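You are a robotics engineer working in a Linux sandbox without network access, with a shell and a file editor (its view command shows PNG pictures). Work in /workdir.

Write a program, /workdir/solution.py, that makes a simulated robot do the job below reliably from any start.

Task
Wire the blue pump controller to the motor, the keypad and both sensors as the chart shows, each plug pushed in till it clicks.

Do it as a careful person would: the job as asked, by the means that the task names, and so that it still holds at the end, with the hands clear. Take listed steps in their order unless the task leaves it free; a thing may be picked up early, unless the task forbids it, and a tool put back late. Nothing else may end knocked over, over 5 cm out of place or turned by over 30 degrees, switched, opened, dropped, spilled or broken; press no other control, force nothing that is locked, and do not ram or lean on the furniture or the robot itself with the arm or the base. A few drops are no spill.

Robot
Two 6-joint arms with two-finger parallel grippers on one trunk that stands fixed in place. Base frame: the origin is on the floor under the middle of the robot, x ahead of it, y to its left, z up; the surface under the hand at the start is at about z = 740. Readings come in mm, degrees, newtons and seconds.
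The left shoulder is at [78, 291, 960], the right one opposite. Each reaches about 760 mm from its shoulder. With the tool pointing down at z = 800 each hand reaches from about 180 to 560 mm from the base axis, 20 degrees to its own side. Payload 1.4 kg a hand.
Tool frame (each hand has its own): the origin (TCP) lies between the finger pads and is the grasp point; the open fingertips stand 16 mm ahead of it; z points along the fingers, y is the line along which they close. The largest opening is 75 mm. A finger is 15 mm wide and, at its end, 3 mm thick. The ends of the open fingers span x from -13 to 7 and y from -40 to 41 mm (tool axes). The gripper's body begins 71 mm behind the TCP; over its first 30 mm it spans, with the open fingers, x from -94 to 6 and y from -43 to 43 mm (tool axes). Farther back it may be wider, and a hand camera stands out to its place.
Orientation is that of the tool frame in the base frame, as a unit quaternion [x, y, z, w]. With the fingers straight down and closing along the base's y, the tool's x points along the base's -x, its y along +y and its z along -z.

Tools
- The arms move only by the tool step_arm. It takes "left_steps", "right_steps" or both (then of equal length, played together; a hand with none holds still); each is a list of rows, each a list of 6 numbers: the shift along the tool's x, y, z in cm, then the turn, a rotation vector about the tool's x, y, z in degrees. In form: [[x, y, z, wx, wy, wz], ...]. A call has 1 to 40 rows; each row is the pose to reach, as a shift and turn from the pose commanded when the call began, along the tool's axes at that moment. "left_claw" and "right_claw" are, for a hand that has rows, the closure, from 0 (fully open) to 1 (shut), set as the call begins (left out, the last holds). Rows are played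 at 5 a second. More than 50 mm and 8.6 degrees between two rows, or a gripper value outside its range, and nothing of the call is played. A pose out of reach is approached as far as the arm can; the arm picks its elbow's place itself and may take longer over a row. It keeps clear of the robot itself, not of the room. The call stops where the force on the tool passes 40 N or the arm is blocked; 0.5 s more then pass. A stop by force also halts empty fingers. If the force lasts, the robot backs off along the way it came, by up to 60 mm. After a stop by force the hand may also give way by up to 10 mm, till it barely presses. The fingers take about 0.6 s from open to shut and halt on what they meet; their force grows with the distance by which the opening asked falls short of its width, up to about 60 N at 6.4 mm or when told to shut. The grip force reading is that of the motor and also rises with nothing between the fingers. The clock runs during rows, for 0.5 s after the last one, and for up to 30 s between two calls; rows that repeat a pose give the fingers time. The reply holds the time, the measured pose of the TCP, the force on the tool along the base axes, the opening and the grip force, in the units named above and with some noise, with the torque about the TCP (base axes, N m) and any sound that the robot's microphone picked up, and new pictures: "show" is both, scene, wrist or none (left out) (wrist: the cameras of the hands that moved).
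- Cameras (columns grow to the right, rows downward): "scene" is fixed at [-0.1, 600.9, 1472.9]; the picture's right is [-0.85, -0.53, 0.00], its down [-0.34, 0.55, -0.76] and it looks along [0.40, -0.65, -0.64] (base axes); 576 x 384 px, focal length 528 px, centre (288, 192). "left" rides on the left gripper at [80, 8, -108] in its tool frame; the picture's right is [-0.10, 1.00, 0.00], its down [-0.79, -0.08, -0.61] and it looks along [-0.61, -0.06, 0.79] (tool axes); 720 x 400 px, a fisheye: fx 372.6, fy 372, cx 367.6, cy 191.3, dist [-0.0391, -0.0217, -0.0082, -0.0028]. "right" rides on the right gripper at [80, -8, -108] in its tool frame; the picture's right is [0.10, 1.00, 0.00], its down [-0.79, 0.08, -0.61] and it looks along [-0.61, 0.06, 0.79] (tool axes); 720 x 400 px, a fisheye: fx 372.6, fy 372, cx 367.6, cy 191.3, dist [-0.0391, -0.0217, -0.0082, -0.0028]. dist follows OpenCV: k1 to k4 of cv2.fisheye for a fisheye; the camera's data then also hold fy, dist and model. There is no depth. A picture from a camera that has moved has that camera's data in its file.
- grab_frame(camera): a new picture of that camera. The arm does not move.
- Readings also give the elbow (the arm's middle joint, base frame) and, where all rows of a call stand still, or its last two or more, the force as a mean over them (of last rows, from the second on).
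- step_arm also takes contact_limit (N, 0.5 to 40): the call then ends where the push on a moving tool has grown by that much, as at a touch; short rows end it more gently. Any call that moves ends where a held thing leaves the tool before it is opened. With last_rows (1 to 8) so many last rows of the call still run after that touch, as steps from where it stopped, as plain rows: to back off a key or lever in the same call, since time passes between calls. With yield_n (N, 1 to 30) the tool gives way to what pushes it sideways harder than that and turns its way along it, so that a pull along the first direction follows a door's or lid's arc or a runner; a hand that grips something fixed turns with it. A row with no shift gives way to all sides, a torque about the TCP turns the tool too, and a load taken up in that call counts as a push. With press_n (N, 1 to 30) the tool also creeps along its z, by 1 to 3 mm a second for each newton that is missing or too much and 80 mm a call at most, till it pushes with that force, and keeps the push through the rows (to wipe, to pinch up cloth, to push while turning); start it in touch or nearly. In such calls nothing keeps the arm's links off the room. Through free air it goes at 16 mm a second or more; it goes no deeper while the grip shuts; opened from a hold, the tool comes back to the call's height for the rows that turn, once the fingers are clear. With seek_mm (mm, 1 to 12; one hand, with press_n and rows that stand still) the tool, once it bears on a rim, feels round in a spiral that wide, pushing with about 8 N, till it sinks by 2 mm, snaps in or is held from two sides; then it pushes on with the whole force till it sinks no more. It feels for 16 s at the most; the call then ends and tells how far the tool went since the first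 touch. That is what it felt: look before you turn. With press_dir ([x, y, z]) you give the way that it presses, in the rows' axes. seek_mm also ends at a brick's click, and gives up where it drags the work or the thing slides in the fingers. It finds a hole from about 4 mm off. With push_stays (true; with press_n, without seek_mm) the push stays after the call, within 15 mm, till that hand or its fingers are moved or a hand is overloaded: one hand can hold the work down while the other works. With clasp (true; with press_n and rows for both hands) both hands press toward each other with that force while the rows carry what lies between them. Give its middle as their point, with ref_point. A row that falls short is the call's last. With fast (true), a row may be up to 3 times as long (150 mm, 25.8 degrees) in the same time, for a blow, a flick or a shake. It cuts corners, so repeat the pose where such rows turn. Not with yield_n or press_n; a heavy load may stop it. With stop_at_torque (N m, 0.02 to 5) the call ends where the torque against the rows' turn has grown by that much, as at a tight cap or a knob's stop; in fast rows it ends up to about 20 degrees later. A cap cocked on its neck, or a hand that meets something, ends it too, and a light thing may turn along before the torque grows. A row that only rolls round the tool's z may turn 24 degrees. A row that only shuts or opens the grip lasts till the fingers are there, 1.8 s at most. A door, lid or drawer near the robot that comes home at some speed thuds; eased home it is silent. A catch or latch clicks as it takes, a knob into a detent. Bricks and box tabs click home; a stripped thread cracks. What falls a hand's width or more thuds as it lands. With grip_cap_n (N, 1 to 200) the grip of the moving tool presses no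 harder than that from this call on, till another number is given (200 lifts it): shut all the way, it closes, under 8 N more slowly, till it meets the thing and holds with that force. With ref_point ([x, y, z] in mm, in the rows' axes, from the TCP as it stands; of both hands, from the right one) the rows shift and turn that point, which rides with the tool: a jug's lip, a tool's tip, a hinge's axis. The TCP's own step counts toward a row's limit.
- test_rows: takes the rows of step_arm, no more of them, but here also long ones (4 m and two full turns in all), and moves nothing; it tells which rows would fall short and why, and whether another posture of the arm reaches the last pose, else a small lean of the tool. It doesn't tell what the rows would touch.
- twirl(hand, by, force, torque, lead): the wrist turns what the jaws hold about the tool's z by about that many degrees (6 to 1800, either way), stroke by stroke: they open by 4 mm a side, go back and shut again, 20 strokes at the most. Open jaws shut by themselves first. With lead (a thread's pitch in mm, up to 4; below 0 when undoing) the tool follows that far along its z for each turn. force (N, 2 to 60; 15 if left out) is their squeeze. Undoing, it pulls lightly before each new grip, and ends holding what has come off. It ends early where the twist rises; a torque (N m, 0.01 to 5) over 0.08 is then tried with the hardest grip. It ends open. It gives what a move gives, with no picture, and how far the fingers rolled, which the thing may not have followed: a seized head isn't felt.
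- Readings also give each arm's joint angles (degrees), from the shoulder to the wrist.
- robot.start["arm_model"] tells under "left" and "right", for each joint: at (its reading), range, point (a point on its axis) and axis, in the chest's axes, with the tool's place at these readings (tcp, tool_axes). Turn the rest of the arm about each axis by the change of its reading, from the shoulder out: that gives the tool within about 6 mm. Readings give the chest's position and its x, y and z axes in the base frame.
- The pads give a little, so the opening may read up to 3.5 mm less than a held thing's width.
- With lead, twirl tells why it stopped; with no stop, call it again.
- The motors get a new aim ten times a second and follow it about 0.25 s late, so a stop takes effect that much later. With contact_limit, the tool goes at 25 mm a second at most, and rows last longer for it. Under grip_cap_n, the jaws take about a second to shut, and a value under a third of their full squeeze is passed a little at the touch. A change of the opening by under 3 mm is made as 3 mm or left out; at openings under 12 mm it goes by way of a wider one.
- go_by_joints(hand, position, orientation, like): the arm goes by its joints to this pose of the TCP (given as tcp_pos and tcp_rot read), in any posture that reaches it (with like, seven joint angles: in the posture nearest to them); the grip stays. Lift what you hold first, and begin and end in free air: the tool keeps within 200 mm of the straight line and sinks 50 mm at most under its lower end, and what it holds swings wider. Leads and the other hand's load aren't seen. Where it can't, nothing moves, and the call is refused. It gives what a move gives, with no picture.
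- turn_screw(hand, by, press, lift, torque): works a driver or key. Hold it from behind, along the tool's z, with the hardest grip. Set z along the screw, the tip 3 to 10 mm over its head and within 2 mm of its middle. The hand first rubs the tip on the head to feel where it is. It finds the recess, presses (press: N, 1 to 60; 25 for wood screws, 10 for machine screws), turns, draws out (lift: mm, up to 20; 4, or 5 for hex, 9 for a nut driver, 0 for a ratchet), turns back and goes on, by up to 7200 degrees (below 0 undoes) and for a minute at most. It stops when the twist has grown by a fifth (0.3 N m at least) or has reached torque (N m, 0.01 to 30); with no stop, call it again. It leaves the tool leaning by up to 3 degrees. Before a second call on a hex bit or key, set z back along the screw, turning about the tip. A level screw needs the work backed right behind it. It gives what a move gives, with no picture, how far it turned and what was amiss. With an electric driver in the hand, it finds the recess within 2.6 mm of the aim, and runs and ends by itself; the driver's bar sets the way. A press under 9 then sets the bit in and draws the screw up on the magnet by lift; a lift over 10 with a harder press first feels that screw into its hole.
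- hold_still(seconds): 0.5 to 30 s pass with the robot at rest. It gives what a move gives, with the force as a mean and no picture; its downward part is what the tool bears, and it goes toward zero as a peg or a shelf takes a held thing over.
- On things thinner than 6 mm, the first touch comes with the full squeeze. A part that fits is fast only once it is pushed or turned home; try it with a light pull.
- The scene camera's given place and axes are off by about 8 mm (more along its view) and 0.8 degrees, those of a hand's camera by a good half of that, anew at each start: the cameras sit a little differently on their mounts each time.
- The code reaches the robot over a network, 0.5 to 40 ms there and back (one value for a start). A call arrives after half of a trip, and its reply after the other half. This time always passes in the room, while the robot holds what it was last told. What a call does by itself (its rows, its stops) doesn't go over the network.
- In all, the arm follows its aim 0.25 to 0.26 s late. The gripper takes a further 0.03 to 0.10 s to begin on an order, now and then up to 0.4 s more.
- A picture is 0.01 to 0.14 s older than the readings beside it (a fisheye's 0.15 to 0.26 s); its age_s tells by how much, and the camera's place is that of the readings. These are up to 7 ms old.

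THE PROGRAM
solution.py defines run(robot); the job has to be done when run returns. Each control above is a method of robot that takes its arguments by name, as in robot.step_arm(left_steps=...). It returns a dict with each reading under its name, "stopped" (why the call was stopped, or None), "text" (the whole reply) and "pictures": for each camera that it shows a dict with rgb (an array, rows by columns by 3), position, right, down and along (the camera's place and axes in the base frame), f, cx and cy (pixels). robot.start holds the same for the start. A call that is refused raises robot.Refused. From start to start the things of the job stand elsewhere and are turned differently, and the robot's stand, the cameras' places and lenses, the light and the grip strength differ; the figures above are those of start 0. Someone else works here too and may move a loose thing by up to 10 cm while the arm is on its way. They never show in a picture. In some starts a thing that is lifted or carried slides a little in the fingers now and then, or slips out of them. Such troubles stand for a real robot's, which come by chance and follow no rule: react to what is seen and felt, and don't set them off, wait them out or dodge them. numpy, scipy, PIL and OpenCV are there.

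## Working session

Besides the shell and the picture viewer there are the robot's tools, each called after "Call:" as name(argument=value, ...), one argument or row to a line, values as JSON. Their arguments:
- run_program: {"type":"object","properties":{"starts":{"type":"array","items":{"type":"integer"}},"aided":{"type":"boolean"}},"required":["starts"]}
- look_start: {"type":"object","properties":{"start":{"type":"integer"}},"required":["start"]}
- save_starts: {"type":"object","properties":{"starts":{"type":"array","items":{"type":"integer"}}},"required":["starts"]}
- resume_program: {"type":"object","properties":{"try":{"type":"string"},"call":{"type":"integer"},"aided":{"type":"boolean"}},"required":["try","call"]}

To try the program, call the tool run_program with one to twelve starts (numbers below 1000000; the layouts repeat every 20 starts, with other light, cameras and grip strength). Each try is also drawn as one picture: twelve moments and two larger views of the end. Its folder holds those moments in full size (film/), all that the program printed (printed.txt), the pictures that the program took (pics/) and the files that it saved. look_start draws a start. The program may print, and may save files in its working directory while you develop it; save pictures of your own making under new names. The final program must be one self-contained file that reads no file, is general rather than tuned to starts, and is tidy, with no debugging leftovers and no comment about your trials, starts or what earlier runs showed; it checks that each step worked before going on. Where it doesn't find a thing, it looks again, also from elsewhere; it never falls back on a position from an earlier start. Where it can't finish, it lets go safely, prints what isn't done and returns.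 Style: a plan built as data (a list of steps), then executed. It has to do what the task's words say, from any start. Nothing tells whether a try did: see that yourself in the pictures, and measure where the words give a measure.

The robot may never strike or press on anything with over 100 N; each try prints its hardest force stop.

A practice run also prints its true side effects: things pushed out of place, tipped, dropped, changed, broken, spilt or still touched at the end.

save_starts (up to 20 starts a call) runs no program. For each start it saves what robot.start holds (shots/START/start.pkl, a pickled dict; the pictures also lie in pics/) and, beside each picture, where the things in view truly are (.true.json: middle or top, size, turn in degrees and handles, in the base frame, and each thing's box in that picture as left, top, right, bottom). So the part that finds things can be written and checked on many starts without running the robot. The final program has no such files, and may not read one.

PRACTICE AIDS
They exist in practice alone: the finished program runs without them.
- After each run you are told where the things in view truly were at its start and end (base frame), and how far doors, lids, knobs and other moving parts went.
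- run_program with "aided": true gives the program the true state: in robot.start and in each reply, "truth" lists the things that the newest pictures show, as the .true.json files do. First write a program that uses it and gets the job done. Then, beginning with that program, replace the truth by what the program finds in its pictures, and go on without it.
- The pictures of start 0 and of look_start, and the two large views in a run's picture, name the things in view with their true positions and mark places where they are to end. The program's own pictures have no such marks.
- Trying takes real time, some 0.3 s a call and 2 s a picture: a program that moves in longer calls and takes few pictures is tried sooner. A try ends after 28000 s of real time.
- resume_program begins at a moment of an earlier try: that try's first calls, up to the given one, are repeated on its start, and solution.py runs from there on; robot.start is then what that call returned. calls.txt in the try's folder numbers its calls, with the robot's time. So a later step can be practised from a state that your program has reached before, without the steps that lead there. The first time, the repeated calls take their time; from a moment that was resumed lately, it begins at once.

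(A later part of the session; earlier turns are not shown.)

```bash
cd /workdir && cat src/e_room.py src/g_plan.py src/z_dev.py
```

```text
# ---------------------------------------------------------------- room for the hand

FINGER_PARTS = (((6, 3, 16), (-6, 3, 15), (6, 7, -8), (-28, 10, -14)),          # x, thickness and z
                ((6, 7, -8), (-28, 10, -14), (6, 29, -62), (-55, 29, -55)))
LOW_GRIP = 18.0                 # the tool's height over the mat with the fingertips just clear of it
HIGH_GRIP = 21.5                # and with them clear of the cords
GRIP_BACK = 8.0                 # of a leaning tool behind the middle of the plug's body
CELL = 2.0                      # of the map of the mat


def solid(corners):
    """Points that fill the convex body with these corners."""
    a, b = np.array(list(corners), float)[np.array(np.triu_indices(8, 1))]
    return np.vstack([a + (b - a) * s for s in np.linspace(0, 1, 9)])


def hand_shape(arm, opening):
    """Points that fill the gripper and its camera, in the tool's frame."""
    fingers = [solid((x, s * (opening / 2 + y), z) for x, thickness, z in part for y in (0, thickness))
               for part in FINGER_PARTS for s in (-1, 1)]
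    body = solid(product((-94, 6), (-45, 45), (-130, -71)))
    camera = apply(arm.mount, solid(product((-18, 18), (-18, 18), (-40, 4))))
    return np.vstack([*fingers, body, camera])


@dataclass
class Obstacle:
    """A block that reaches down to the table, and the distance to keep from it."""
    pose: np.ndarray
    xs: tuple
    half_width: float
    top: float
    margin: float

    def spare(self, points):
        x, y, z = apply(inverse(self.pose), points).T
        outside = np.array([np.maximum(self.xs[0] - x, x - self.xs[1]), abs(y) - self.half_width, z - self.top])
        return np.linalg.norm(outside.clip(0), axis=0).min() - self.margin


def plug_obstacle(colour, T, cord=0):
    """A plug, with so much of its cord."""
    lead = LEADS[colour]
    ends = (-PLUG_LENGTH / 2 - SLEEVE_LENGTH - cord, PLUG_LENGTH / 2 + lead.nose)
    return Obstacle(level(T), ends, lead.width / 2, lead.height / 2, 3)


def fixed_obstacles(survey):
    """The devices and the plugs that are in them."""
    devices = [Obstacle(survey.device(name), (start, 200), half_width, top, 5)
               for name in survey.found for start, half_width, top in DEVICES[name].bulk]
    plugs = [plug_obstacle(colour, survey.seat(name, colour), 30) for name, colour in survey.occupied]
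    return devices + plugs


def is_clear(points, obstacles, spare=0.0):
    return all(obstacle.spare(points) > spare for obstacle in obstacles)


class MatMap:
    """Where the pictures have shown bare mat before the devices, and where cords."""

    def __init__(self, controller):
        self.frame = controller @ shift(-360, -500, 2 - SOCKET_HEIGHT)
        x, y = np.meshgrid(np.arange(0, 356, CELL), np.arange(0, 1000, CELL))
        self.places = apply(self.frame, np.stack([x, y, 0 * x], -1))
        self.bare, self.cords = np.zeros((2, *x.shape), np.float32)

    def update(self, arm, picture, plugs):
        """Takes in a picture, but for what the hand and the plugs hide."""
        places = apply(inverse(arm.camera), self.places)
        pixels = picture.project(places)
        in_view = picture.contains(pixels) & (np.linalg.norm(places, axis=-1) < SIGHT)
        past_hand, seen = (in_view & (picture.sample(pixels, covered(picture, arm, shapes), cv2.INTER_NEAREST) == 0)
                           for shapes in ([], [plug_hull(plug.colour, plug.pose, 1.5) for plug in plugs]))
        coloured = np.max([picture.masks[colour] for colour in LEADS], axis=0)
        self.bare[seen] = picture.sample(pixels, picture.masks["mat"])[seen]
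        self.cords[past_hand] = (picture.sample(pixels, coloured) * seen)[past_hand]

    def patch(self, layer, T, xs, half_width):
        """A layer's cells in a rectangle round the pose T."""
        x, y = np.meshgrid(np.arange(*xs, CELL), np.arange(-half_width, half_width + 1, CELL))
        cells = apply(inverse(self.frame) @ level(T), np.stack([x, y, 0 * x], -1))[..., :2] / CELL
        return cv2.remap(layer, cells.astype(np.float32), None, cv2.INTER_LINEAR)

    def is_bare(self, colour, T):
        """Whether a plug at T would lie on bare mat, with room for the fingers."""
        return self.patch(self.bare, T, (-28, 29), LEADS[colour].width / 2 + 16).mean() > 0.98

    def cord_under(self, grasp, T):
        """Whether the fingers would catch a cord as they take a plug at T."""
        middle = -3 if grasp.lean else -grasp.back
        return self.patch(self.cords, T, (middle - 11, middle + 12), grasp.opening / 2 + 4).sum() > 4


@dataclass
class Grasp:
    """A way to take a plug that lies on the mat."""
    arm: Arm
    opening: float
    lean: float = 0.0           # forward, along the plug
    back: float = 0.0           # of the tool behind the middle of the plug's body
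    roll: float = 0.0           # about the plug's length
    flipped: bool = False

    def tool(self, T, above=0.0):
        """The tool's pose for a plug at T, or on the way there."""
        height = TABLE + (LOW_GRIP if self.lean else HIGH_GRIP) - T[2, 3]
        return level(T) @ turn(x=self.roll) @ hand_pose(-self.back, 0, height + above, 180 * self.flipped, self.lean)

    def grip(self, T):
        """The pose that the plug will have in the tool's frame."""
        return squared(inverse(self.tool(T)) @ T)

    def fits(self, T, obstacles, spare=0.0):
        return (is_clear(apply(self.tool(T), hand_shape(self.arm, self.opening)), obstacles, spare)
                and self.arm.reaches(self.tool(T), self.tool(T, 90)))


def squared(grip):
    """A plug's pose in the tool's frame once the flat fingers have centred it and turned it square."""
    side = 1 + np.argmax(abs(grip[1, 1:3]))
    axes = grip[:3, :3] * [[1], [0], [1]]
    axes[:, side] = (0, np.sign(grip[1, side]), 0)
    u, _, v = np.linalg.svd(axes)
    return pose(grip[:3, 3] * (1, 0, 1), u @ v)


# ---------------------------------------------------------------- the plan

CHART = {"yellow": "keypad", "blue": "pressure sensor", "red": "motor", "white": "flow sensor"}
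OUTER_LEADS, INNER_LEADS = ("white", "red"), ("blue", "yellow")
ATTEMPTS = 5


@dataclass
class Step:
    goal: str
    action: object
    arguments: tuple


def make_plan():
    """The outer leads are closed last, so that no plug has to be fetched from under a fixed cord."""
    def plug_in(colour, name):
        return Step(f"plug the {colour} lead into the {name}", Job.connect, (name, colour))

    sides = ("left", "right")
    plan = [Step(f"find the devices with the {side} hand", Job.learn_devices, (side,)) for side in sides]
    for colour in OUTER_LEADS:
        plan += [plug_in(colour, CHART[colour]), Step(f"put the other {colour} plug aside", Job.put_aside, (colour,))]
    for colour in INNER_LEADS:
        plan += [plug_in(colour, CHART[colour]), plug_in(colour, "controller")]
    plan += [plug_in(colour, "controller") for colour in reversed(OUTER_LEADS)]
    plan += [Step(f"see that the {colour} plug is home in the {name}", Job.connect, (name, colour))
             for colour in ("white", "blue", "yellow", "red") for name in (CHART[colour], "controller")]
    return plan + [Step(f"take the {side} hand clear", Job.park, (side,)) for side in sides]


def carry_out(job, step):
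    """Tries a step until it works. Gives whether it did."""
    print("STEP", step.goal)  # dev
    for _ in range(ATTEMPTS):
        try:
            job.make_safe()
            step.action(job, *step.arguments)
            return True
        except (Trouble, job.robot.Refused) as trouble:
            print(f"Couldn't {step.goal}: {trouble}")
    return False


def run(robot):
    job = Job(robot)
    undone = [step.goal for step in make_plan() if not carry_out(job, step)]
    print("Not done: " + "; ".join(undone) if undone else "All four leads are plugged in.")


# ---- development only
import pickle as _pickle, os as _os, traceback as _tb
np.set_printoptions(precision=2, suppress=True, linewidth=200)
_REPLAY = None


class _Logged:
    def __init__(self, robot):
        self._robot, self.Refused = robot, robot.Refused
        self._old = _pickle.load(open(_REPLAY[0], "rb"))[:_REPLAY[1] + 1] if _REPLAY else [("start", {}, robot.start)]
        self.log = [self._old[0]]
        self.start = self._old[0][2]

    def __getattr__(self, name):
        def call(**k):
            n = len(self.log)
            reply = self._old[n][2] if n < len(self._old) else getattr(self._robot, name)(**k)
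            self.log.append((name, k, reply))
            return reply
        return call


def truth(arm, hold):
    c = [t for t in arm.reply.get("truth", []) if t["name"] == hold.colour + " plug"]
    if not c:
        return ""
    t = min(c, key=lambda t: np.linalg.norm(np.array(t["centre"]) - hold.pose[:3, 3]))
    return t["centre"], t["yaw"], t["tilt"]


_N = [0]


def dump(job, plug):
    m = job.mat
    im = np.dstack([m.cords * 255, m.bare * 120 + m.cords * 255, m.cords * 255]).clip(0, 255).astype(np.uint8)
    for p, col in [(q, (255, 128, 0)) for q in job.loose] + [(plug, (0, 0, 255))]:
        c = apply(inverse(m.frame), plug_hull(p.colour, p.pose, 0))[:, :2] / CELL
        cv2.polylines(im, [cv2.convexHull(c.round().astype(np.int32))], True, col)
    cv2.imwrite(f"map{_N[0]():03d}.png", im.transpose(1, 0, 2)[::-1, ::-1])


_run = run


def run(robot):
    global print
    logged = _Logged(robot)
    _N[0] = lambda: len(logged.log) - 1
    import builtins
    out = open("out.txt", "w")
    def print(*a):
        builtins.print(f"[{len(logged.log) - 1}]", *a, file=out, flush=True)
        if str(a[0]).startswith(("Couldn't", "Not done", "All four", "Letting", "Traceback")):
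            builtins.print(f"[{len(logged.log) - 1}]", *a)
    try:
        _run(logged)
    except Exception:
        print(_tb.format_exc())
    _pickle.dump(logged.log, open("log.pkl", "wb"))
```

```bash
cd /workdir && sed -n 1,420p src/f_job.py
```

```text
# ---------------------------------------------------------------- the work

TRAVEL = TABLE + 110            # of the empty hand
CARRY = TABLE + 80              # of the hand with a plug
LEANS = (35, 30, 40, 26)        # of the hand while it holds a plug level for its socket
CLEARANCES = (20, 14, 10)       # by how much the fingers open wider than the plug
SURVEY_VIEWS = ((130, 150, 890, 0, 33), (90, 250, 835, 0, 35), (80, 130, 850, -45, 25),    # before the controller,
                (90, 40, 830, 0, 38), (100, 20, 850, 30, 25))                              # beside it, z, yaw, lean
APPROACH = ((60, 50, 25), (30, 0, 12), (12, 0, 0))      # of the plug's nose before its socket, beside it and over it
AIMS = ((0, 0), (0, 0), (0, 1.3), (0, -1.3), (1.3, 0), (-1.3, 0))      # beside and over the socket's middle
STROKES = ((14, 2, 0, 0), (18, 2, 0, 0), (22, 2, 0, 0), (28, 1, 0, 0),     # force, rows for which it lasts, pitch, yaw
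           (28, 1, 1.5, 0), (28, 1, 0, 1.5), (28, 1, 0, -1.5), (28, 1, -1.5, 0), (34, 1, 0, 0), (34, 1, 1.5, 0))
SNUG = (1.5, 0.3, 1.2, 0.4, 1.5, 0.4)       # how far a held plug may be from where it was taken
SLID = (5, 0.3, 5, 0.4, 12, 0.4)            # and after it has slid
SURE = 1.75                     # score of a plug that was seen well
ASIDE = 205.0                   # so far before the devices a plug is clear of the cords of the inner leads
SOCKET_VIEWS = ((70, 65, 12), (70, 65, 25), (60, 45, 35))       # of the tool before a socket, over it, and its lean


def lifted(T, height):
    return shift(z=max(height - T[2, 3], 0)) @ T


def view_of(x, y):
    """The tool's pose from which its camera looks down on a place of the mat."""
    lean = np.interp(x, (250, 450), (-10, 10))
    return hand_pose(x - 30 - 3 * lean, y, TABLE + 150, 0, lean)


@dataclass
class Hold:
    """A plug between an arm's fingers."""
    arm: Arm
    colour: str
    taken: np.ndarray           # its pose in the tool's frame, as it was taken
    grip: np.ndarray            # and as it was last seen
    device: str = None          # at whose socket it is

    @property
    def pose(self):
        return self.arm.tool @ self.grip

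    @property
    def gap(self):
        """By how much the fingers stand wider than the plug."""
        lead = LEADS[self.colour]
        return self.arm.opening - abs(self.grip[1, 1:3]) @ (lead.width, lead.height)

    def tool(self, T):
        """The tool's pose that puts the plug at T."""
        return T @ inverse(self.grip)


class Job:
    def __init__(self, robot):
        self.robot = robot
        self.arms = {side: Arm(robot, side) for side in ("left", "right")}
        self.survey = Survey(list(self.arms.values()))
        self.mounted = set()    # sides whose camera has been measured on the hand
        self.loose = []         # the other plugs that were last seen on the mat
        self.mat = None
        self.hold = None
        self.home_marks = {}    # how far each plug seemed to stand out once it was home

    # ------------------------------------------------------------ getting about

    @property
    def controller(self):
        return self.survey.device("controller")

    def travel(self, arm, T, **options):
        """Goes to T over the top of everything."""
        height = CARRY if self.hold else TRAVEL
        ends = [lifted(U, height) for U in (arm.tool, T) if U[2, 3] < height - 5]
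        return arm.move(*ends, T, **options)

    def park(self, side):
        arm = self.arms[side]
        T = hand_pose(290, arm.sign * 380, TABLE + 220, 0, 10)
        if np.linalg.norm(arm.miss(T)[:3]) > 40:
            self.travel(arm, T)
        if arm.adrift:
            arm.restate()

    def use(self, arm):
        """Gives an arm, with the other one out of its way."""
        self.park("left" if arm.side == "right" else "right")
        return arm

    def arm_for(self, colour):
        """The arm on whose side of the controller a lead's device stands."""
        return self.arms["left" if self.survey.device(CHART[colour])[1, 3] > self.controller[1, 3] else "right"]

    def look(self, arm, picture):
        held = [apply(self.hold.pose, plug_corners(self.hold.colour, -4))] if self.hold else []
        before = arm.tool  # dev
        shares = self.survey.refine(arm, picture, held)
        print("look", {k[:4]: round(v, 2) for k, v in shares.items()}, arm.tool[:3, 3] - before[:3, 3])  # dev
        return shares

    # ------------------------------------------------------------ finding things

    def learn_devices(self, side):
        """Finds the devices on one side, and calibrates that side's arm against them."""
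        arm = self.use(self.arms[side])
        if side in self.mounted or self.survey.fit_mount(arm, Picture(self.robot.start["pictures"][side])):
            self.mounted.add(side)
        for x, y in product((390, 320), (120, 10, 230, -100)):
            picture = self.travel(arm, hand_pose(x, arm.sign * y, TABLE + 150, 0, 33), look=True)
            if side in self.mounted or self.survey.fit_mount(arm, picture):
                self.mounted.add(side)
                if self.survey.discover(arm, picture):
                    self.look(arm, picture)
                    break
        else:
            raise Trouble("the controller wasn't found")
        for back, beside, z, yaw, lean in SURVEY_VIEWS:
            T = hand_pose(self.controller[0, 3] - back, self.controller[1, 3] + arm.sign * beside, z, arm.sign * yaw, lean)
            if arm.reaches(T):
                picture = arm.move(T, look=True)
                if len(self.survey.found) < len(DEVICES):
                    self.survey.discover(arm, picture)
                self.look(arm, picture)
        print({name: self.survey.state[self.survey.parts[name]] for name in self.survey.found}, arm.error)  # dev

    def plugs_in(self, arm, picture):
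        """The loose plugs that a picture shows."""
        eye = arm.camera[:3, 3]
        seats = [self.survey.seat(name, colour)[:3, 3] for name, colour in self.survey.occupied]
        return [plug for colour in LEADS if self.loose_ends(colour)
                for plug in find_plugs(picture, arm.camera, colour, self.controller[0, 3])
                if all(np.linalg.norm(np.cross(seat - eye, unit(plug.place - eye))) > 14 for seat in seats)]

    def loose_ends(self, colour):
        return 2 - sum(colour == other for _, other in self.survey.occupied)

    def search(self, colour):
        """Looks over the mat until it has seen a lead's loose plugs."""
        arm, (front, middle) = self.use(self.arm_for(colour)), self.controller[:2, 3]
        self.loose, self.mat, plugs = [], MatMap(self.controller), []
        for beside in (100, -50, 250, -200, 380):
            for T in (view_of(front - back, middle + arm.sign * beside) for back in (100, 220)):
                if arm.reaches(T):
                    picture = self.travel(arm, T, opening=FULL_OPENING, look=True)
                    self.look(arm, picture)
                    self.loose = distinct(self.loose + self.plugs_in(arm, picture))
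                    self.mat.update(arm, picture, self.loose)
            print("seen", [(p.colour, p.place[:2].round(), round(heading(p.pose)), p.on_edge, round(p.score, 2)) for p in self.loose])  # dev
            plugs = [plug for plug in self.loose if plug.colour == colour][:self.loose_ends(colour)]
            if sum(plug.score > SURE for plug in plugs) == self.loose_ends(colour):
                break
        if not plugs:
            raise Trouble(f"no loose {colour} plug was found")
        return [plug for plug in plugs if plug.score > SURE] or plugs

    def find(self, device, colour, laid=None):
        """The loose plug that was laid at a pose, or else the one that gets to a device without its cord
        crossing itself."""
        plugs = self.search(colour)
        if laid is None:
            other = CHART[colour] if device == "controller" else "controller"
            side = np.sign(self.survey.socket(device, colour)[1, 3] - self.survey.socket(other, colour)[1, 3])
            way = sum(plug.pose[:3, 0] for plug in plugs)
            chosen = max(plugs, key=lambda plug: side * np.cross(way, plug.place)[2])
        else:
            chosen = min(plugs, key=lambda plug: np.linalg.norm(plug.place - laid[:3, 3]))
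        self.loose = [plug for plug in self.loose if plug is not chosen]
        return chosen

    # ------------------------------------------------------------ taking a plug

    def obstacles(self):
        return fixed_obstacles(self.survey) + [plug_obstacle(plug.colour, plug.pose) for plug in self.loose]

    def leaning_grasp(self, colour, T, mind_cords=False):
        """A grasp with which a plug at T can go into either of its sockets, or None."""
        arm, obstacles = self.arm_for(colour), self.obstacles()
        seats = [self.survey.seat(name, colour) for name in (CHART[colour], "controller")]
        for clearance, lean in product(CLEARANCES, LEANS):
            grasp = Grasp(arm, LEADS[colour].width + clearance, lean, GRIP_BACK)
            if (not (mind_cords and self.mat.cord_under(grasp, T)) and grasp.fits(T, obstacles)
                    and arm.reaches(*(seat @ inverse(grasp.grip(T)) for seat in seats))):
                return grasp
        return None

    def distance(self, T):
        """How far a pose is before the row of devices."""
        return -(inverse(self.controller) @ T)[0, 3]

    def free_spot(self, hold, near, distances=None):
        """A pose on the mat, close to `near`, where a held plug can be laid and then taken well; or None.
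        A springy cord follows when it is drawn, but undoes a turn or sweeps its other plug along. So the
        plug is turned as little as can be, and unless distances are given it keeps off the table's edge."""
        colour, arm, obstacles = hold.colour, hold.arm, self.obstacles()
        hand, body = hand_shape(arm, LEADS[colour].width + 12), solid(plug_corners(colour))
        least, most = distances or (0, max(self.distance(near), 160))
        steps, turns = np.arange(-144, 145, 12), sorted(range(-120, 121, 30), key=abs)
        moves = sorted(product(steps, steps), key=lambda move: np.hypot(*move) - 0.4 * level(near)[:2, 0] @ move)
        upsets = (turn(z=-12), turn(z=12), shift(y=-10), shift(y=10))
        for twist, move in product(turns, moves):
            T = lying_pose(colour, near[:2, 3] + move, heading(near) + twist, False)
            if (abs(heading(T)) < 125 and least <= self.distance(T) <= most and self.mat.is_bare(colour, T)
                    and is_clear(apply(T, body), obstacles, 20) and is_clear(apply(hold.tool(T), hand), obstacles)
                    and arm.reaches(hold.tool(T), shift(z=70) @ hold.tool(T))
                    and all(self.leaning_grasp(colour, T @ upset) for upset in upsets)):
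                return T
        return None

    def upright_grasp(self, plug, near, distances):
        """A grasp from above with which a plug can be laid out close to `near`, and the spot for it."""
        colour, T, obstacles = plug.colour, plug.pose, self.obstacles()
        arms = sorted(self.arms.values(), key=lambda arm: arm is not self.arm_for(colour))
        for roll, arm, flipped in product((0, 12, -12, 22, -22), arms, (False, True)):
            grasps = [Grasp(arm, LEADS[colour].width + clearance, 0, back, roll, flipped)
                      for clearance, back in product(CLEARANCES, (0, 8, -8))]
            grasps.sort(key=lambda grasp: self.mat.cord_under(grasp, T))
            grasp = next((grasp for grasp in grasps if grasp.fits(T, obstacles)), None)
            if grasp:
                spot = self.free_spot(Hold(arm, colour, grasp.grip(T), grasp.grip(T)), near, distances)
                if spot is not None:
                    return grasp, spot
        raise Trouble(f"no hand has room at the {colour} plug")

    def home_in(self, plug, grasp, above):
        """Looks at a plug from so far above a grasp, and corrects its pose."""
        arm, colour, T = self.use(grasp.arm), plug.colour, grasp.tool(plug.pose, above)
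        near = np.linalg.norm(arm.miss(T)[:3]) < 40
        picture = (Arm.move if near else self.travel)(arm, T, opening=grasp.opening, look=True)
        self.look(arm, picture)
        T, share = fit_plug(picture, colour, inverse(arm.camera), plug.pose, (6, 6, 1.5, 2, 2, 8), 20, 2.0)
        body = body_likeness(picture, colour, inverse(arm.camera) @ T)
        print("hover", round(share, 2), round(body, 2), to_vector(inverse(plug.pose) @ T), T[:3, 3], round(heading(T)))  # dev
        if share < 0.5 or body < 0.45:
            raise Trouble(f"the {colour} plug isn't where it was seen")
        self.mat.update(arm, picture, [*self.loose, Plug(colour, T, share)])
        plug.pose = lying_pose(colour, T[:3, 3], heading(T), False)
        dump(self, plug)  # dev

    def pick(self, plug, grasp):
        """Takes a plug that the hand hovers over, and lifts it."""
        arm, colour = grasp.arm, plug.colour
        print("pick", colour, plug.place, round(heading(plug.pose)), arm.side, grasp.opening, grasp.lean, grasp.back, grasp.roll, grasp.flipped)  # dev
        self.home_in(plug, grasp, 20)
        if not grasp.fits(plug.pose, fixed_obstacles(self.survey), -4):
            raise Trouble(f"the hand has no room at the {colour} plug")
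        arm.settle(grasp.tool(plug.pose, 20), 4)
        arm.move(grasp.tool(plug.pose), step=6)
        arm.settle(grasp.tool(plug.pose), 2.5)
        print("miss", arm.miss(grasp.tool(plug.pose)))  # dev
        arm.hold(4, opening=0)
        grip = squared(inverse(arm.tool) @ plug.pose)
        hold = Hold(arm, colour, grip, grip)
        if not -3 < hold.gap < (-0.25 if grasp.lean else 2):
            opening = arm.opening
            arm.hold(3, opening=grasp.opening)
            raise Trouble(f"the fingers shut to {opening:.1f} mm on the {colour} plug")
        self.hold = hold
        self.measure_grip(arm.move(grasp.tool(plug.pose, CARRY - arm.tool[2, 3]), step=15, look=True))

    def measure_grip(self, picture):
        """Finds how the plug sits between the fingers."""
        hold = self.hold
        (grip, share), (slid, slid_share) = (
            fit_plug(picture, hold.colour, inverse(hold.arm.mount), hold.taken, spread, span, 2.0)
            for spread, span in ((SNUG, 10), (SLID, 25)))
        print("grip", round(share, 2), to_vector(inverse(hold.taken) @ grip), round(slid_share, 2), to_vector(inverse(hold.taken) @ slid), hold.arm.opening, apply(inverse(grip), (0, 0, 0)))  # dev
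        if slid_share > share + 0.12:
            hold.taken, grip, share = slid, slid, slid_share
        if share < 0.4 or abs(hold.gap + 1) > 3:
            raise Trouble(f"the {hold.colour} plug isn't seen between the fingers")
        hold.grip = grip

    def set_down(self, T):
        """Lays the held plug on the mat at T."""
        hold, arm = self.hold, self.hold.arm
        print("set down", T[:3, 3], round(heading(T)))  # dev
        lowest = apply(hold.tool(T), hand_shape(arm, arm.opening))[:, 2].min()
        tool = shift(z=max(1, TABLE + 1.5 - lowest)) @ hold.tool(T)
        self.travel(arm, shift(z=10) @ tool, step=20)
        arm.move(tool, step=6)
        self.let_go()

    def let_go(self):
        hold, self.hold = self.hold, None
        if hold.device:
            self.survey.occupied.add((hold.device, hold.colour))
        hold.arm.send([hold.arm.joints] * 4, opening=LEADS[hold.colour].width + 12)
        hold.arm.move(shift(z=35) @ hold.arm.tool, step=12)

    def lay_out(self, plug, near, distances=None):
        """Moves a plug to a free spot close to `near`, and gives that spot."""
        grasp, spot = self.upright_grasp(plug, near, distances)
        self.home_in(plug, grasp, 45)
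        self.pick(plug, grasp)
        self.set_down(spot)
        return spot

    def fetch(self, device, colour):
        """Takes the plug for a socket with the leaning hand. Where that has no room, it lays the plug out first."""
        laid = None
        for last in (False, False, True):
            plug = self.find(device, colour, laid)
            grasp = self.leaning_grasp(colour, plug.pose)
            if grasp:
                self.home_in(plug, grasp, 45)
                grasp = self.leaning_grasp(colour, plug.pose, mind_cords=not last)
            if grasp:
                return self.pick(plug, grasp)
            if not last:
                laid = self.lay_out(plug, plug.pose)
        raise Trouble(f"the {colour} plug couldn't be laid out")

    def put_aside(self, colour):
        """Gets a lead's loose plug out from where the cords of the inner leads will lie."""
        sign = self.arm_for(colour).sign
        near = self.controller @ shift(-ASIDE - 25, sign * 120) @ turn(z=-sign * 90)
        for last in (False, False, True):
            plug = self.find("controller", colour)
            if self.distance(plug.pose) > ASIDE - 15 * last:
                return
            if not last:
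                self.lay_out(plug, near, (ASIDE + 5, ASIDE + 40))
        raise Trouble(f"the {colour} plug doesn't stay aside")

    # ------------------------------------------------------------ plugging it in

    def aim(self, device, gap, beside=0.0, over=0.0, pitch=0.0, yaw=0.0):
        """The tool's pose that holds the plug's nose so far before its socket."""
        hold = self.hold
        nose = self.survey.socket(device, hold.colour) @ shift(-gap, beside, over) @ turn(y=pitch, z=yaw)
        return hold.tool(nose @ shift(-LEADS[hold.colour].nose - PLUG_LENGTH / 2))

    def nose(self):
        """Where the readings put the held plug's nose: inside its socket, beside its middle and over it."""
        hold = self.hold
        mouth = self.survey.socket(hold.device, hold.colour)
        return apply(inverse(mouth) @ hold.pose, (PLUG_LENGTH / 2 + LEADS[hold.colour].nose, 0, 0))

    def line_up(self, device, views):
        """Brings the held plug before its socket, measuring both at each stop."""
        arm, taken = self.hold.arm, self.hold.taken
        side = np.sign(self.hold.pose[1, 3] - self.survey.seat(device, self.hold.colour)[1, 3])
        for gap, beside, over in views:
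            T = self.aim(device, gap, side * beside, over)
            picture = arm.move(T, step=30 if beside else 10, look=True)
            print("lined", arm.miss(T), arm.force)  # dev
            if np.linalg.norm(arm.miss(T)[:3]) > 12:
                raise Trouble(f"the {self.hold.colour} plug is held back")
            self.look(arm, picture)
            self.measure_grip(picture)
            slide = to_vector(inverse(taken) @ self.hold.grip)
            if np.linalg.norm(slide[:3]) > 6 or np.linalg.norm(slide[3:]) > 12:
                raise Trouble(f"the {self.hold.colour} plug has slid in the fingers")

    def feed(self, device, offset):
        """Slides the plug's nose up to its socket, and lightly against it."""
        hold = self.hold
        hold.device = device
        for gap in (6, 3, 0, -3, -3, -3):
            hold.arm.move(self.aim(device, gap, *offset), step=3)
            depth, astray = self.nose()[0], np.linalg.norm(self.nose()[1:] - offset)
            print("feed", gap, self.nose(), to_vector(inverse(self.survey.seat(device, hold.colour)) @ hold.pose)[3:], truth(hold.arm, hold))  # dev
            if gap < 0 and (astray < 1 or depth > 2):
                break
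        if astray > 5:
            raise Trouble(f"the {hold.colour} plug is pulled aside")

    def stroke(self, peak, rows, *aim):
        """One short push along the socket's axis, or a pull. Gives whether a click was heard."""
        hold, arm = self.hold, self.hold.arm
        way = np.sign(peak) * self.survey.seat(hold.device, hold.colour)[:3, 0]
        joints = arm.joints_for(self.aim(hold.device, -self.nose()[0] - np.sign(peak), *aim), arm.true_joints)
        if joints is None:
            raise Trouble(f"the {arm.side} arm doesn't reach the {hold.device}")
        nose = apply(hold.grip, (PLUG_LENGTH / 2 + LEADS[hold.colour].nose, 0, 0))
        flank = [(10 + abs(peak)) / 2] * (abs(peak) > 24)
        forces = [5, 10, *flank, *[abs(peak)] * rows, *flank, 10, 6, 3, 0, 0]
        arm.send([joints - arm.error + arm.windup(joints, nose, way * force) for force in forces], fast=True)
        print("stroke", peak, aim, self.nose(), to_vector(inverse(self.survey.seat(hold.device, hold.colour)) @ hold.pose)[3:], arm.reply.get("heard"), arm.opening, truth(arm, hold))  # dev
        return arm.reply.get("heard") in ("snap", "click")

    def push_home(self, offset, strokes=STROKES):
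        """Pushes ever harder, and rocks a plug that binds. Gives whether it clicked."""
        for peak, rows, pitch, yaw in strokes:
            if self.stroke(peak, rows, *offset, pitch, yaw):
                return True
            if peak > 14 and self.nose()[0] < 2.5:
                break
        return False

    def withdraw(self):
        """Draws the held plug out of its socket."""
        hold = self.hold
        for peak in (12, 16, 20, 24):
            if self.nose()[0] > 2.5:
                self.stroke(-peak, 2)
        if self.nose()[0] > 2.5:
            raise Trouble(f"the {hold.colour} plug is stuck in the {hold.device}")
        hold.arm.move(self.aim(hold.device, 20), step=10)
        hold.device = None

    def insert(self, device):
        """Puts the held plug into its socket, aiming a little differently each time it doesn't go in."""
        views = APPROACH
        for offset in AIMS:
            self.line_up(device, views)
            self.feed(device, offset)
            if self.push_home(offset):
                return self.let_go()
            self.withdraw()
            views = APPROACH[1:]
        raise Trouble(f"the {self.hold.colour} plug doesn't go into the {device}")

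    def protrusion(self, device, colour):
        """How far a plug seems to stand out of its socket, or None where it isn't seen there."""
        arm = self.use(self.arm_for(colour))
        for back, over, lean in SOCKET_VIEWS:
            view = self.survey.socket(device, colour) @ hand_pose(-back, 0, over, 0, lean)
```

```bash
cd /workdir && sed -n 420,500p src/f_job.py && cat src/b_things.py
```

```text
            view = self.survey.socket(device, colour) @ hand_pose(-back, 0, over, 0, lean)
            if arm.reaches(view):
                picture = self.travel(arm, view, opening=FULL_OPENING, look=True)
                self.look(arm, picture)
                seat = self.survey.seat(device, colour)
                T, share = fit_plug(picture, colour, inverse(arm.camera), seat, (6, 1, 0.7, 1, 1.5, 1.5), 20)
                print("check", device, colour, round(share, 2), round(body_likeness(picture, colour, inverse(arm.camera) @ T), 2), to_vector(inverse(seat) @ T))  # dev
                if share > 0.55 and body_likeness(picture, colour, inverse(arm.camera) @ T) > 0.55:
                    return -(inverse(seat) @ T)[0, 3]
        return None

    def press_again(self, device, colour, out):
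        """Takes hold of a plug that stands so far out of its socket, and pushes it home."""
        arm, T = self.arm_for(colour), self.survey.seat(device, colour) @ shift(x=-out)
        grasp = Grasp(arm, LEADS[colour].width + 12, LEANS[0], GRIP_BACK)
        tool = T @ inverse(grasp.grip(lying_pose(colour, (0, 0), 0, False)))
        self.travel(arm, shift(z=30) @ tool, opening=grasp.opening)
        arm.move(tool, step=6)
        arm.settle(tool, 2.5)
        arm.hold(4, opening=0)
        grip = squared(inverse(arm.tool) @ T)
        self.hold = Hold(arm, colour, grip, grip, device)
        if abs(self.hold.gap + 1) < 2:
            self.push_home((0, 0), STROKES[:6])
        self.let_go()

    def is_home(self, device, colour):
        """Looks whether a plug is in its socket, and presses it once more where it has come out a little."""
        mark = self.home_marks.get((device, colour), np.inf)
        out = self.protrusion(device, colour)
        if out is not None and out > min(mark + 1.2, 2.4):
            self.press_again(device, colour, out)
            out = self.protrusion(device, colour)
        if out is None:
            self.survey.occupied.discard((device, colour))
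            return False
        if out > 3:
            raise Trouble(f"the {colour} plug stands {out:.0f} mm out of the {device}")
        self.home_marks[device, colour] = out
        return True

    def connect(self, device, colour):
        """Plugs a lead into a device, unless it is seen to be home there."""
        if (device, colour) in self.survey.occupied and self.is_home(device, colour):
            return
        self.fetch(device, colour)
        self.insert(device)
        if not self.is_home(device, colour):
            raise Trouble(f"the {colour} plug hasn't stayed in the {device}")

    def make_safe(self):
        """Frees the hands after a step has failed."""
        hold = self.hold
        if hold and hold.arm.opening > 5:
            try:
                if hold.device:
                    self.withdraw()
                spot = self.free_spot(hold, hold.pose)
                below = (min(hold.pose[0, 3], self.controller[0, 3] - 110), hold.pose[1, 3])
                self.set_down(lying_pose(hold.colour, below, heading(hold.pose), False) if spot is None else spot)
            except Trouble as trouble:
                print(f"Letting go where the plug is: {trouble}")
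        if self.hold:
            self.let_go()
        for side, arm in self.arms.items():
            if arm.adrift:
                self.park(side)


# ---------------------------------------------------------------- the equipment

TABLE = 740.0
SOCKET_HEIGHT = 45.0
PLUG_LENGTH = 32.0              # of a plug's body, without nose and sleeve
SLEEVE_LENGTH = 10.0
CORNER = 2.0                    # radius of a plug's edges


@dataclass(frozen=True)
class Lead:
    width: float
    height: float
    nose: float
    keyed: bool
    plug_mix: tuple
    frame_mix: tuple


LEADS = {
    "red": Lead(22, 16, 12, True, (1, -0.8, -0.2), (1, -0.5, -0.3)),
    "yellow": Lead(16, 14, 12, True, (1, 0, -1), (0.6, 0.5, -0.6)),
    "blue": Lead(14, 14, 10, False, (-0.3, -0.9, 1.2), (-0.5, -0.2, 1)),
    "white": Lead(14, 14, 10, False, (0.6, -0.2, 0.4), (0.33, 0.33, 0.33)),
}


@dataclass(frozen=True)
class Device:
    sockets: dict               # colour of a socket's frame: its place to the left of the middle
    frame: tuple                # half width and half height of the frames
    foot: float                 # half length of the straight part of the lower front edge
    bulk: tuple                 # its blocks: where each begins behind the front, its half width and its top


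DEVICES = {
    "controller": Device({"yellow": 72, "red": 24, "white": -24, "blue": -72}, (16.5, 13.5), 92, ((0, 98, 33),)),
    "motor": Device({"red": 0}, (16.1, 13.1), 20, ((0, 29, 33), (28, 75, 68))),
    "keypad": Device({"yellow": 0}, (16.4, 13.3), 26, ((0, 32, 42),)),
    "pressure sensor": Device({"blue": 0}, (15.8, 12.8), 18, ((0, 24, 36),)),
    "flow sensor": Device({"white": 0}, (15.8, 12.8), 18, ((0, 24, 36),)),
}
FRAME_BAR = 3.0
CONTROLLER_TOP = 31.6           # above the sockets
FOOT = 43.5                     # how far below the sockets the rounded lower edges are seen
MAT_MIX = (-0.3, 1.1, 0)
FINGER_HULL = ((7, -1.5, 18), (7, 5, 18), (-6, -1.5, 18), (7, 28, -38), (-30, 36, -45), (-45, -1.5, -25), (7, -1.5, -50))
PALM = (6, 0, -45)


def device_outline(name):
    """A device's front; x points into it, and the origin is level with its sockets."""
    device = DEVICES[name]
    (w, h), foot = device.frame, device.foot
    lines = [((0, -foot, -FOOT), (0, foot, -FOOT), (0, 0, -1), MAT_MIX, 0, int(foot / 2.5))]
    if name == "controller":
        lines.append(((0, -foot, CONTROLLER_TOP), (0, foot, CONTROLLER_TOP), (0, 0, 1), (0, 0.5, 0.5), 0, 30))
    for colour, y in device.sockets.items():
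        mix = LEADS[colour].frame_mix
        for s in (-1, 1):
            lines.append(((0, y - w + 2.5, s * h), (0, y + w - 2.5, s * h), (0, 0, 1), mix, FRAME_BAR, 12))
            lines.append(((0, y + s * w, 2.5 - h), (0, y + s * w, h - 2.5), (0, 1, 0), mix, FRAME_BAR, 10))
    return Outline.of(lines)


def finger_outline(opening):
    """The ends of both fingers as the hand's camera sees them, in the tool's frame."""
    lines = []
    for s in (-1, 1):
        for a, b, across, count in (((6.15, 0.7, 16), (6.15, 2.5, 16), (0, 0, 1), 5),
                                    ((6.15, 3.2, 14), (6.15, 7.05, -8), (0, s, 0), 14),
                                    ((5.15, 0, 15.5), (-4, 0, 15.7), (0, -s, 0), 7),
                                    ((-6, 0, 14), (-15, 0, 4), (0, -s, 0), 7)):
            a, b = ((x, s * (opening / 2 + y), z) for x, y, z in (a, b))
            lines.append((a, b, across, MAT_MIX, 0, count))
    return Outline.of(lines)


def plug_corners(colour, inset=0.0):
    lead = LEADS[colour]
    half = np.array([PLUG_LENGTH, lead.width, lead.height]) / 2 - inset
    return np.array([(x, y, z) for x in (-1, 1) for y in (-1, 1) for z in (-1, 1)]) * half


def plug_hull(colour, T, margin):
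    """The corners of a box round a plug at T, with its nose and its sleeve."""
    corners = plug_corners(colour, -margin)
    corners[:, 0] += np.where(corners[:, 0] > 0, LEADS[colour].nose, -SLEEVE_LENGTH)
    return apply(T, corners)


def plug_outline(colour, T):
    """The rim of a plug's body as the camera sees it at the pose T; x points to the nose."""
    eye = inverse(T)[:3, 3]
    corners = plug_corners(colour, CORNER)
    edges = np.array([(i, i + bit) for i in range(8) for bit in (1, 2, 4) if not i & bit])
    a, b = corners[edges.T]
    out = unit(np.cross(a - eye, b - eye))
    out *= np.sign((out * a).sum(1))[:, None]
    on_rim = ((corners - a[:, None]) * out[:, None]).sum(2).max(1) < 1e-6
    counts = np.linalg.norm(np.cross(b - a, unit(a - eye)), axis=1).astype(int).clip(2)
    return Outline.of([(a[i] + CORNER * out[i], b[i] + CORNER * out[i], -out[i], LEADS[colour].plug_mix, 0, counts[i])
                       for i in np.flatnonzero(on_rim)])


def colourfulness(rgb):
    """How much of each lead's colour the pixels hold."""
    r, g, b = np.moveaxis(rgb, -1, 0)
    low, high = rgb.min(-1), rgb.max(-1)
    return {"red": r - np.maximum(g, b), "yellow": np.minimum(r, g) - b,
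            "blue": b - np.maximum(r, 0.8 * g), "white": 1.5 * low - 0.5 * high}


def colour_masks(rgb):
    """The pixels that show each lead's colour, the black of the sleeves and the green mat."""
    rgb = cv2.GaussianBlur(rgb, (0, 0), 0.8)
    r, g, b = np.moveaxis(rgb, -1, 0)
    green = (g > 1.15 * r) & (g > 1.05 * b) & (g > 40)
    mat_r, mat_g, _ = np.median(rgb[green], axis=0) if green.any() else (80, 120, 90)
    low, high = rgb.min(-1), rgb.max(-1)
    pale = 1 - 0.45 * (1 - mat_r / mat_g)
    masks = {"red": (r > 1.5 * g) & (r > 1.45 * b) & (r > 0.4 * mat_g),
             "yellow": (np.minimum(r, g) > 1.4 * b) & (g > 0.66 * r) & (r > 0.9 * g) & (r > 0.7 * mat_g),
             "blue": (b > 1.28 * g) & (b > 1.5 * r) & (b > 0.45 * mat_g),
             "white": (r > pale * g) & (low > 0.76 * high) & (low > 0.7 * mat_g),
             "black": (high < 0.62 * mat_g) & (g < 1.2 * r + 4),
             "mat": (r < pale * g) & (b < 1.05 * g) & (g > 0.4 * mat_g)}
    return {name: mask.astype(np.float32) for name, mask in masks.items()}


def find_frames(picture, camera):
    """The coloured frames of the sockets in a picture, as (colour, place)."""
    ty, tz = np.meshgrid(np.arange(-24.0, 25), np.arange(-19.0, 20))
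    templates = [np.clip(2 - abs(np.maximum(abs(ty) - 16.3, abs(tz - slope * ty) - 13.3)), 0, 1).astype(np.float32)
                 for slope in (-0.1, 0, 0.1)]
    y, z = np.meshgrid(camera[1, 3] - np.arange(-330.0, 330), TABLE + SOCKET_HEIGHT - np.arange(-55.0, 55))
    hits = []
    for x in camera[0, 3] + np.geomspace(130, 400, 26):
        wall = np.stack([np.full_like(y, x), y, z], -1)
        front = picture.sample(picture.project(apply(inverse(camera), wall)))
        for colour, amount in colourfulness(front).items():
            for template in templates:
                likeness = cv2.matchTemplate(amount, template, cv2.TM_CCOEFF_NORMED)
                plain = template - template.mean()
                likeness[cv2.matchTemplate(amount, plain / (plain ** 2).sum(), cv2.TM_CCORR) < 20] = 0
                peaks = (likeness > 0.68) & (likeness == cv2.dilate(likeness, np.ones((15, 15))))
                hits += [(likeness[i, j], colour, wall[i + 19, j + 24]) for i, j in zip(*np.nonzero(peaks))]
    frames = []
    for _, colour, place in sorted(hits, key=lambda hit: -hit[0]):
        way = unit(place - camera[:3, 3])
        if all(np.linalg.norm(way - unit(other - camera[:3, 3])) > 0.05 for _, other in frames):
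            frames.append((colour, place))
    return frames


def fit_plug(picture, colour, parent, guess, spread, span, noise=0.7):
    """Fits a plug's body to a picture. `parent` is the pose, seen from the camera, of the frame that
    the guess is given in; `spread` tells how far the guess may be off, in the plug's axes, and `noise`
    how far the rim may be, in pixels.
    Gives the plug's pose in that frame and the share of its rim that was found there."""
    def seen(x):
        return parent @ guess @ from_vector(x)

    x, information = np.zeros(6), np.diag(1 / np.square(spread, dtype=float))
    offset = picture.search(plug_outline(colour, seen(x)), seen(x), span)
    for turn_number, reach in enumerate((5, 4, 3, 2, 2)):
        first = turn_number == 0
        match = picture.match(plug_outline(colour, seen(x)), seen(x), reach, offset * first, colour)
        if len(match.points) < 8:
            return guess, 0.0
        for scale in (100 if first else 4, 2):
            x, _ = solve(lambda v: match.errors(picture, seen(v)) / noise, x, np.zeros(6), information, scale)
    return guess @ from_vector(x), picture.match(plug_outline(colour, seen(x)), seen(x), 2, colour=colour).share


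def body_likeness(picture, colour, T):
    """How well a plug's colour fills its rim, and ends there, at the pose T seen from the camera."""
    rim, inward, _ = picture.draw(plug_outline(colour, T), T)
    margin = 1.5 * max(1, picture.focal[0] / np.linalg.norm(T[:3, 3]))
    inside, outside = (picture.sample(rim + inward * margin * s, picture.masks[colour]).mean() for s in (1, -1))
    return float(inside - outside)


def tail_likeness(picture, colour, T):
    """How well a black sleeve and a cord bear out which end of a plug at T is its rear."""
    behind = np.r_[np.linspace(4, 8, 5), np.linspace(3, 11, 5) + SLEEVE_LENGTH] + PLUG_LENGTH / 2
    pixels = picture.project(apply(T, np.outer(behind, (-1, 0, 0))))
    around = pixels[5:, None] + [(-1, 0), (1, 0), (0, -1), (0, 1)]
    return float(picture.sample(pixels[:5], picture.masks["black"]).mean()
                 + picture.sample(around, picture.masks[colour]).max(1).mean()) / 2


@dataclass
class Plug:
    """A plug that lies on the mat."""
    colour: str
    pose: np.ndarray
    score: float

    @property
    def place(self):
        return self.pose[:3, 3]

    @property
    def on_edge(self):
        return abs(self.pose[2, 2]) < 0.7


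def lying_pose(colour, place, yaw, on_edge):
    lead = LEADS[colour]
    z = TABLE + (lead.width if on_edge else lead.height) / 2
    return shift(place[0], place[1], z) @ turn(z=yaw) @ turn(x=90 * on_edge)


def turned_round(T):
    return shift(*T[:3, 3]) @ turn(z=180) @ shift(*-T[:3, 3]) @ T


def plug_seeds(picture, camera, colour, front):
    """Places on the mat, short of x = front, where a picture shows a patch of a plug's colour and size."""
    lead, cell, (eye_x, eye_y, eye_z) = LEADS[colour], 1.5, camera[:3, 3]
    sight = min(2.2 * (eye_z - TABLE) + 80, 420)
    x, y = np.meshgrid(np.arange(min(eye_x - sight, front - 10), front, cell), np.arange(eye_y - sight, eye_y + sight, cell))
    mat = np.stack([x, y, np.full_like(x, TABLE + lead.height / 2)], -1)
    pixels = picture.project(apply(inverse(camera), mat))
    plan = (picture.sample(pixels, picture.masks[colour]) > 0.5) & picture.contains(pixels) & (np.hypot(x - eye_x, y - eye_y) < sight)
    bodies = cv2.morphologyEx(plan.astype(np.uint8), cv2.MORPH_OPEN, cv2.getStructuringElement(cv2.MORPH_ELLIPSE, (7, 7)))
    count, labels, stats, _ = cv2.connectedComponentsWithStats(bodies)
    seeds = []
    for label in range(1, count):
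        area = stats[label, cv2.CC_STAT_AREA] * cell ** 2
        if 220 < area < 5000:
            patch = mat[labels == label]
            middle = patch.mean(0)
            seeds.append(middle)
            if area > 1.7 * PLUG_LENGTH * lead.width:
                axes = np.linalg.svd(patch - middle, full_matrices=False)[2]
                seeds += [patch[(patch - middle) @ axis * s > 0].mean(0) for axis in axes[:2] for s in (-1, 1)]
    return seeds


def find_plugs(picture, camera, colour, front):
    """The plugs of one colour that a picture shows on the mat, the surest first."""
    view, plugs = inverse(camera), []

    def merit(T):
        corners = picture.project(apply(view @ T, plug_corners(colour, 2.5)))
        return picture.sample(corners, picture.masks[colour]).mean() + tail_likeness(picture, colour, view @ T)

    for seed in plug_seeds(picture, camera, colour, front):
        yaw = max(range(0, 360, 10), key=lambda angle: merit(lying_pose(colour, seed, angle, False)))
        for on_edge in {False, LEADS[colour].keyed}:
            T, share = fit_plug(picture, colour, view, lying_pose(colour, seed, yaw, on_edge),
                                (6, 1.5, 6, 2, 10, 3) if on_edge else (6, 6, 1.5, 2, 3, 10), 3)
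            tail, T = max(((tail_likeness(picture, colour, view @ U), U) for U in (T, turned_round(T))),
                          key=lambda pair: pair[0])
            body = body_likeness(picture, colour, view @ T)
            if share > 0.5 and body > 0.55 and tail > 0.3:
                plugs.append(Plug(colour, T, share + body + 0.5 * tail - 0.1 * on_edge))
    return distinct(plugs)


def distinct(plugs):
    kept = []
    for plug in sorted(plugs, key=lambda p: -p.score):
        if all(np.linalg.norm(plug.place - other.place) > 13 for other in kept):
            kept.append(plug)
    return kept
```

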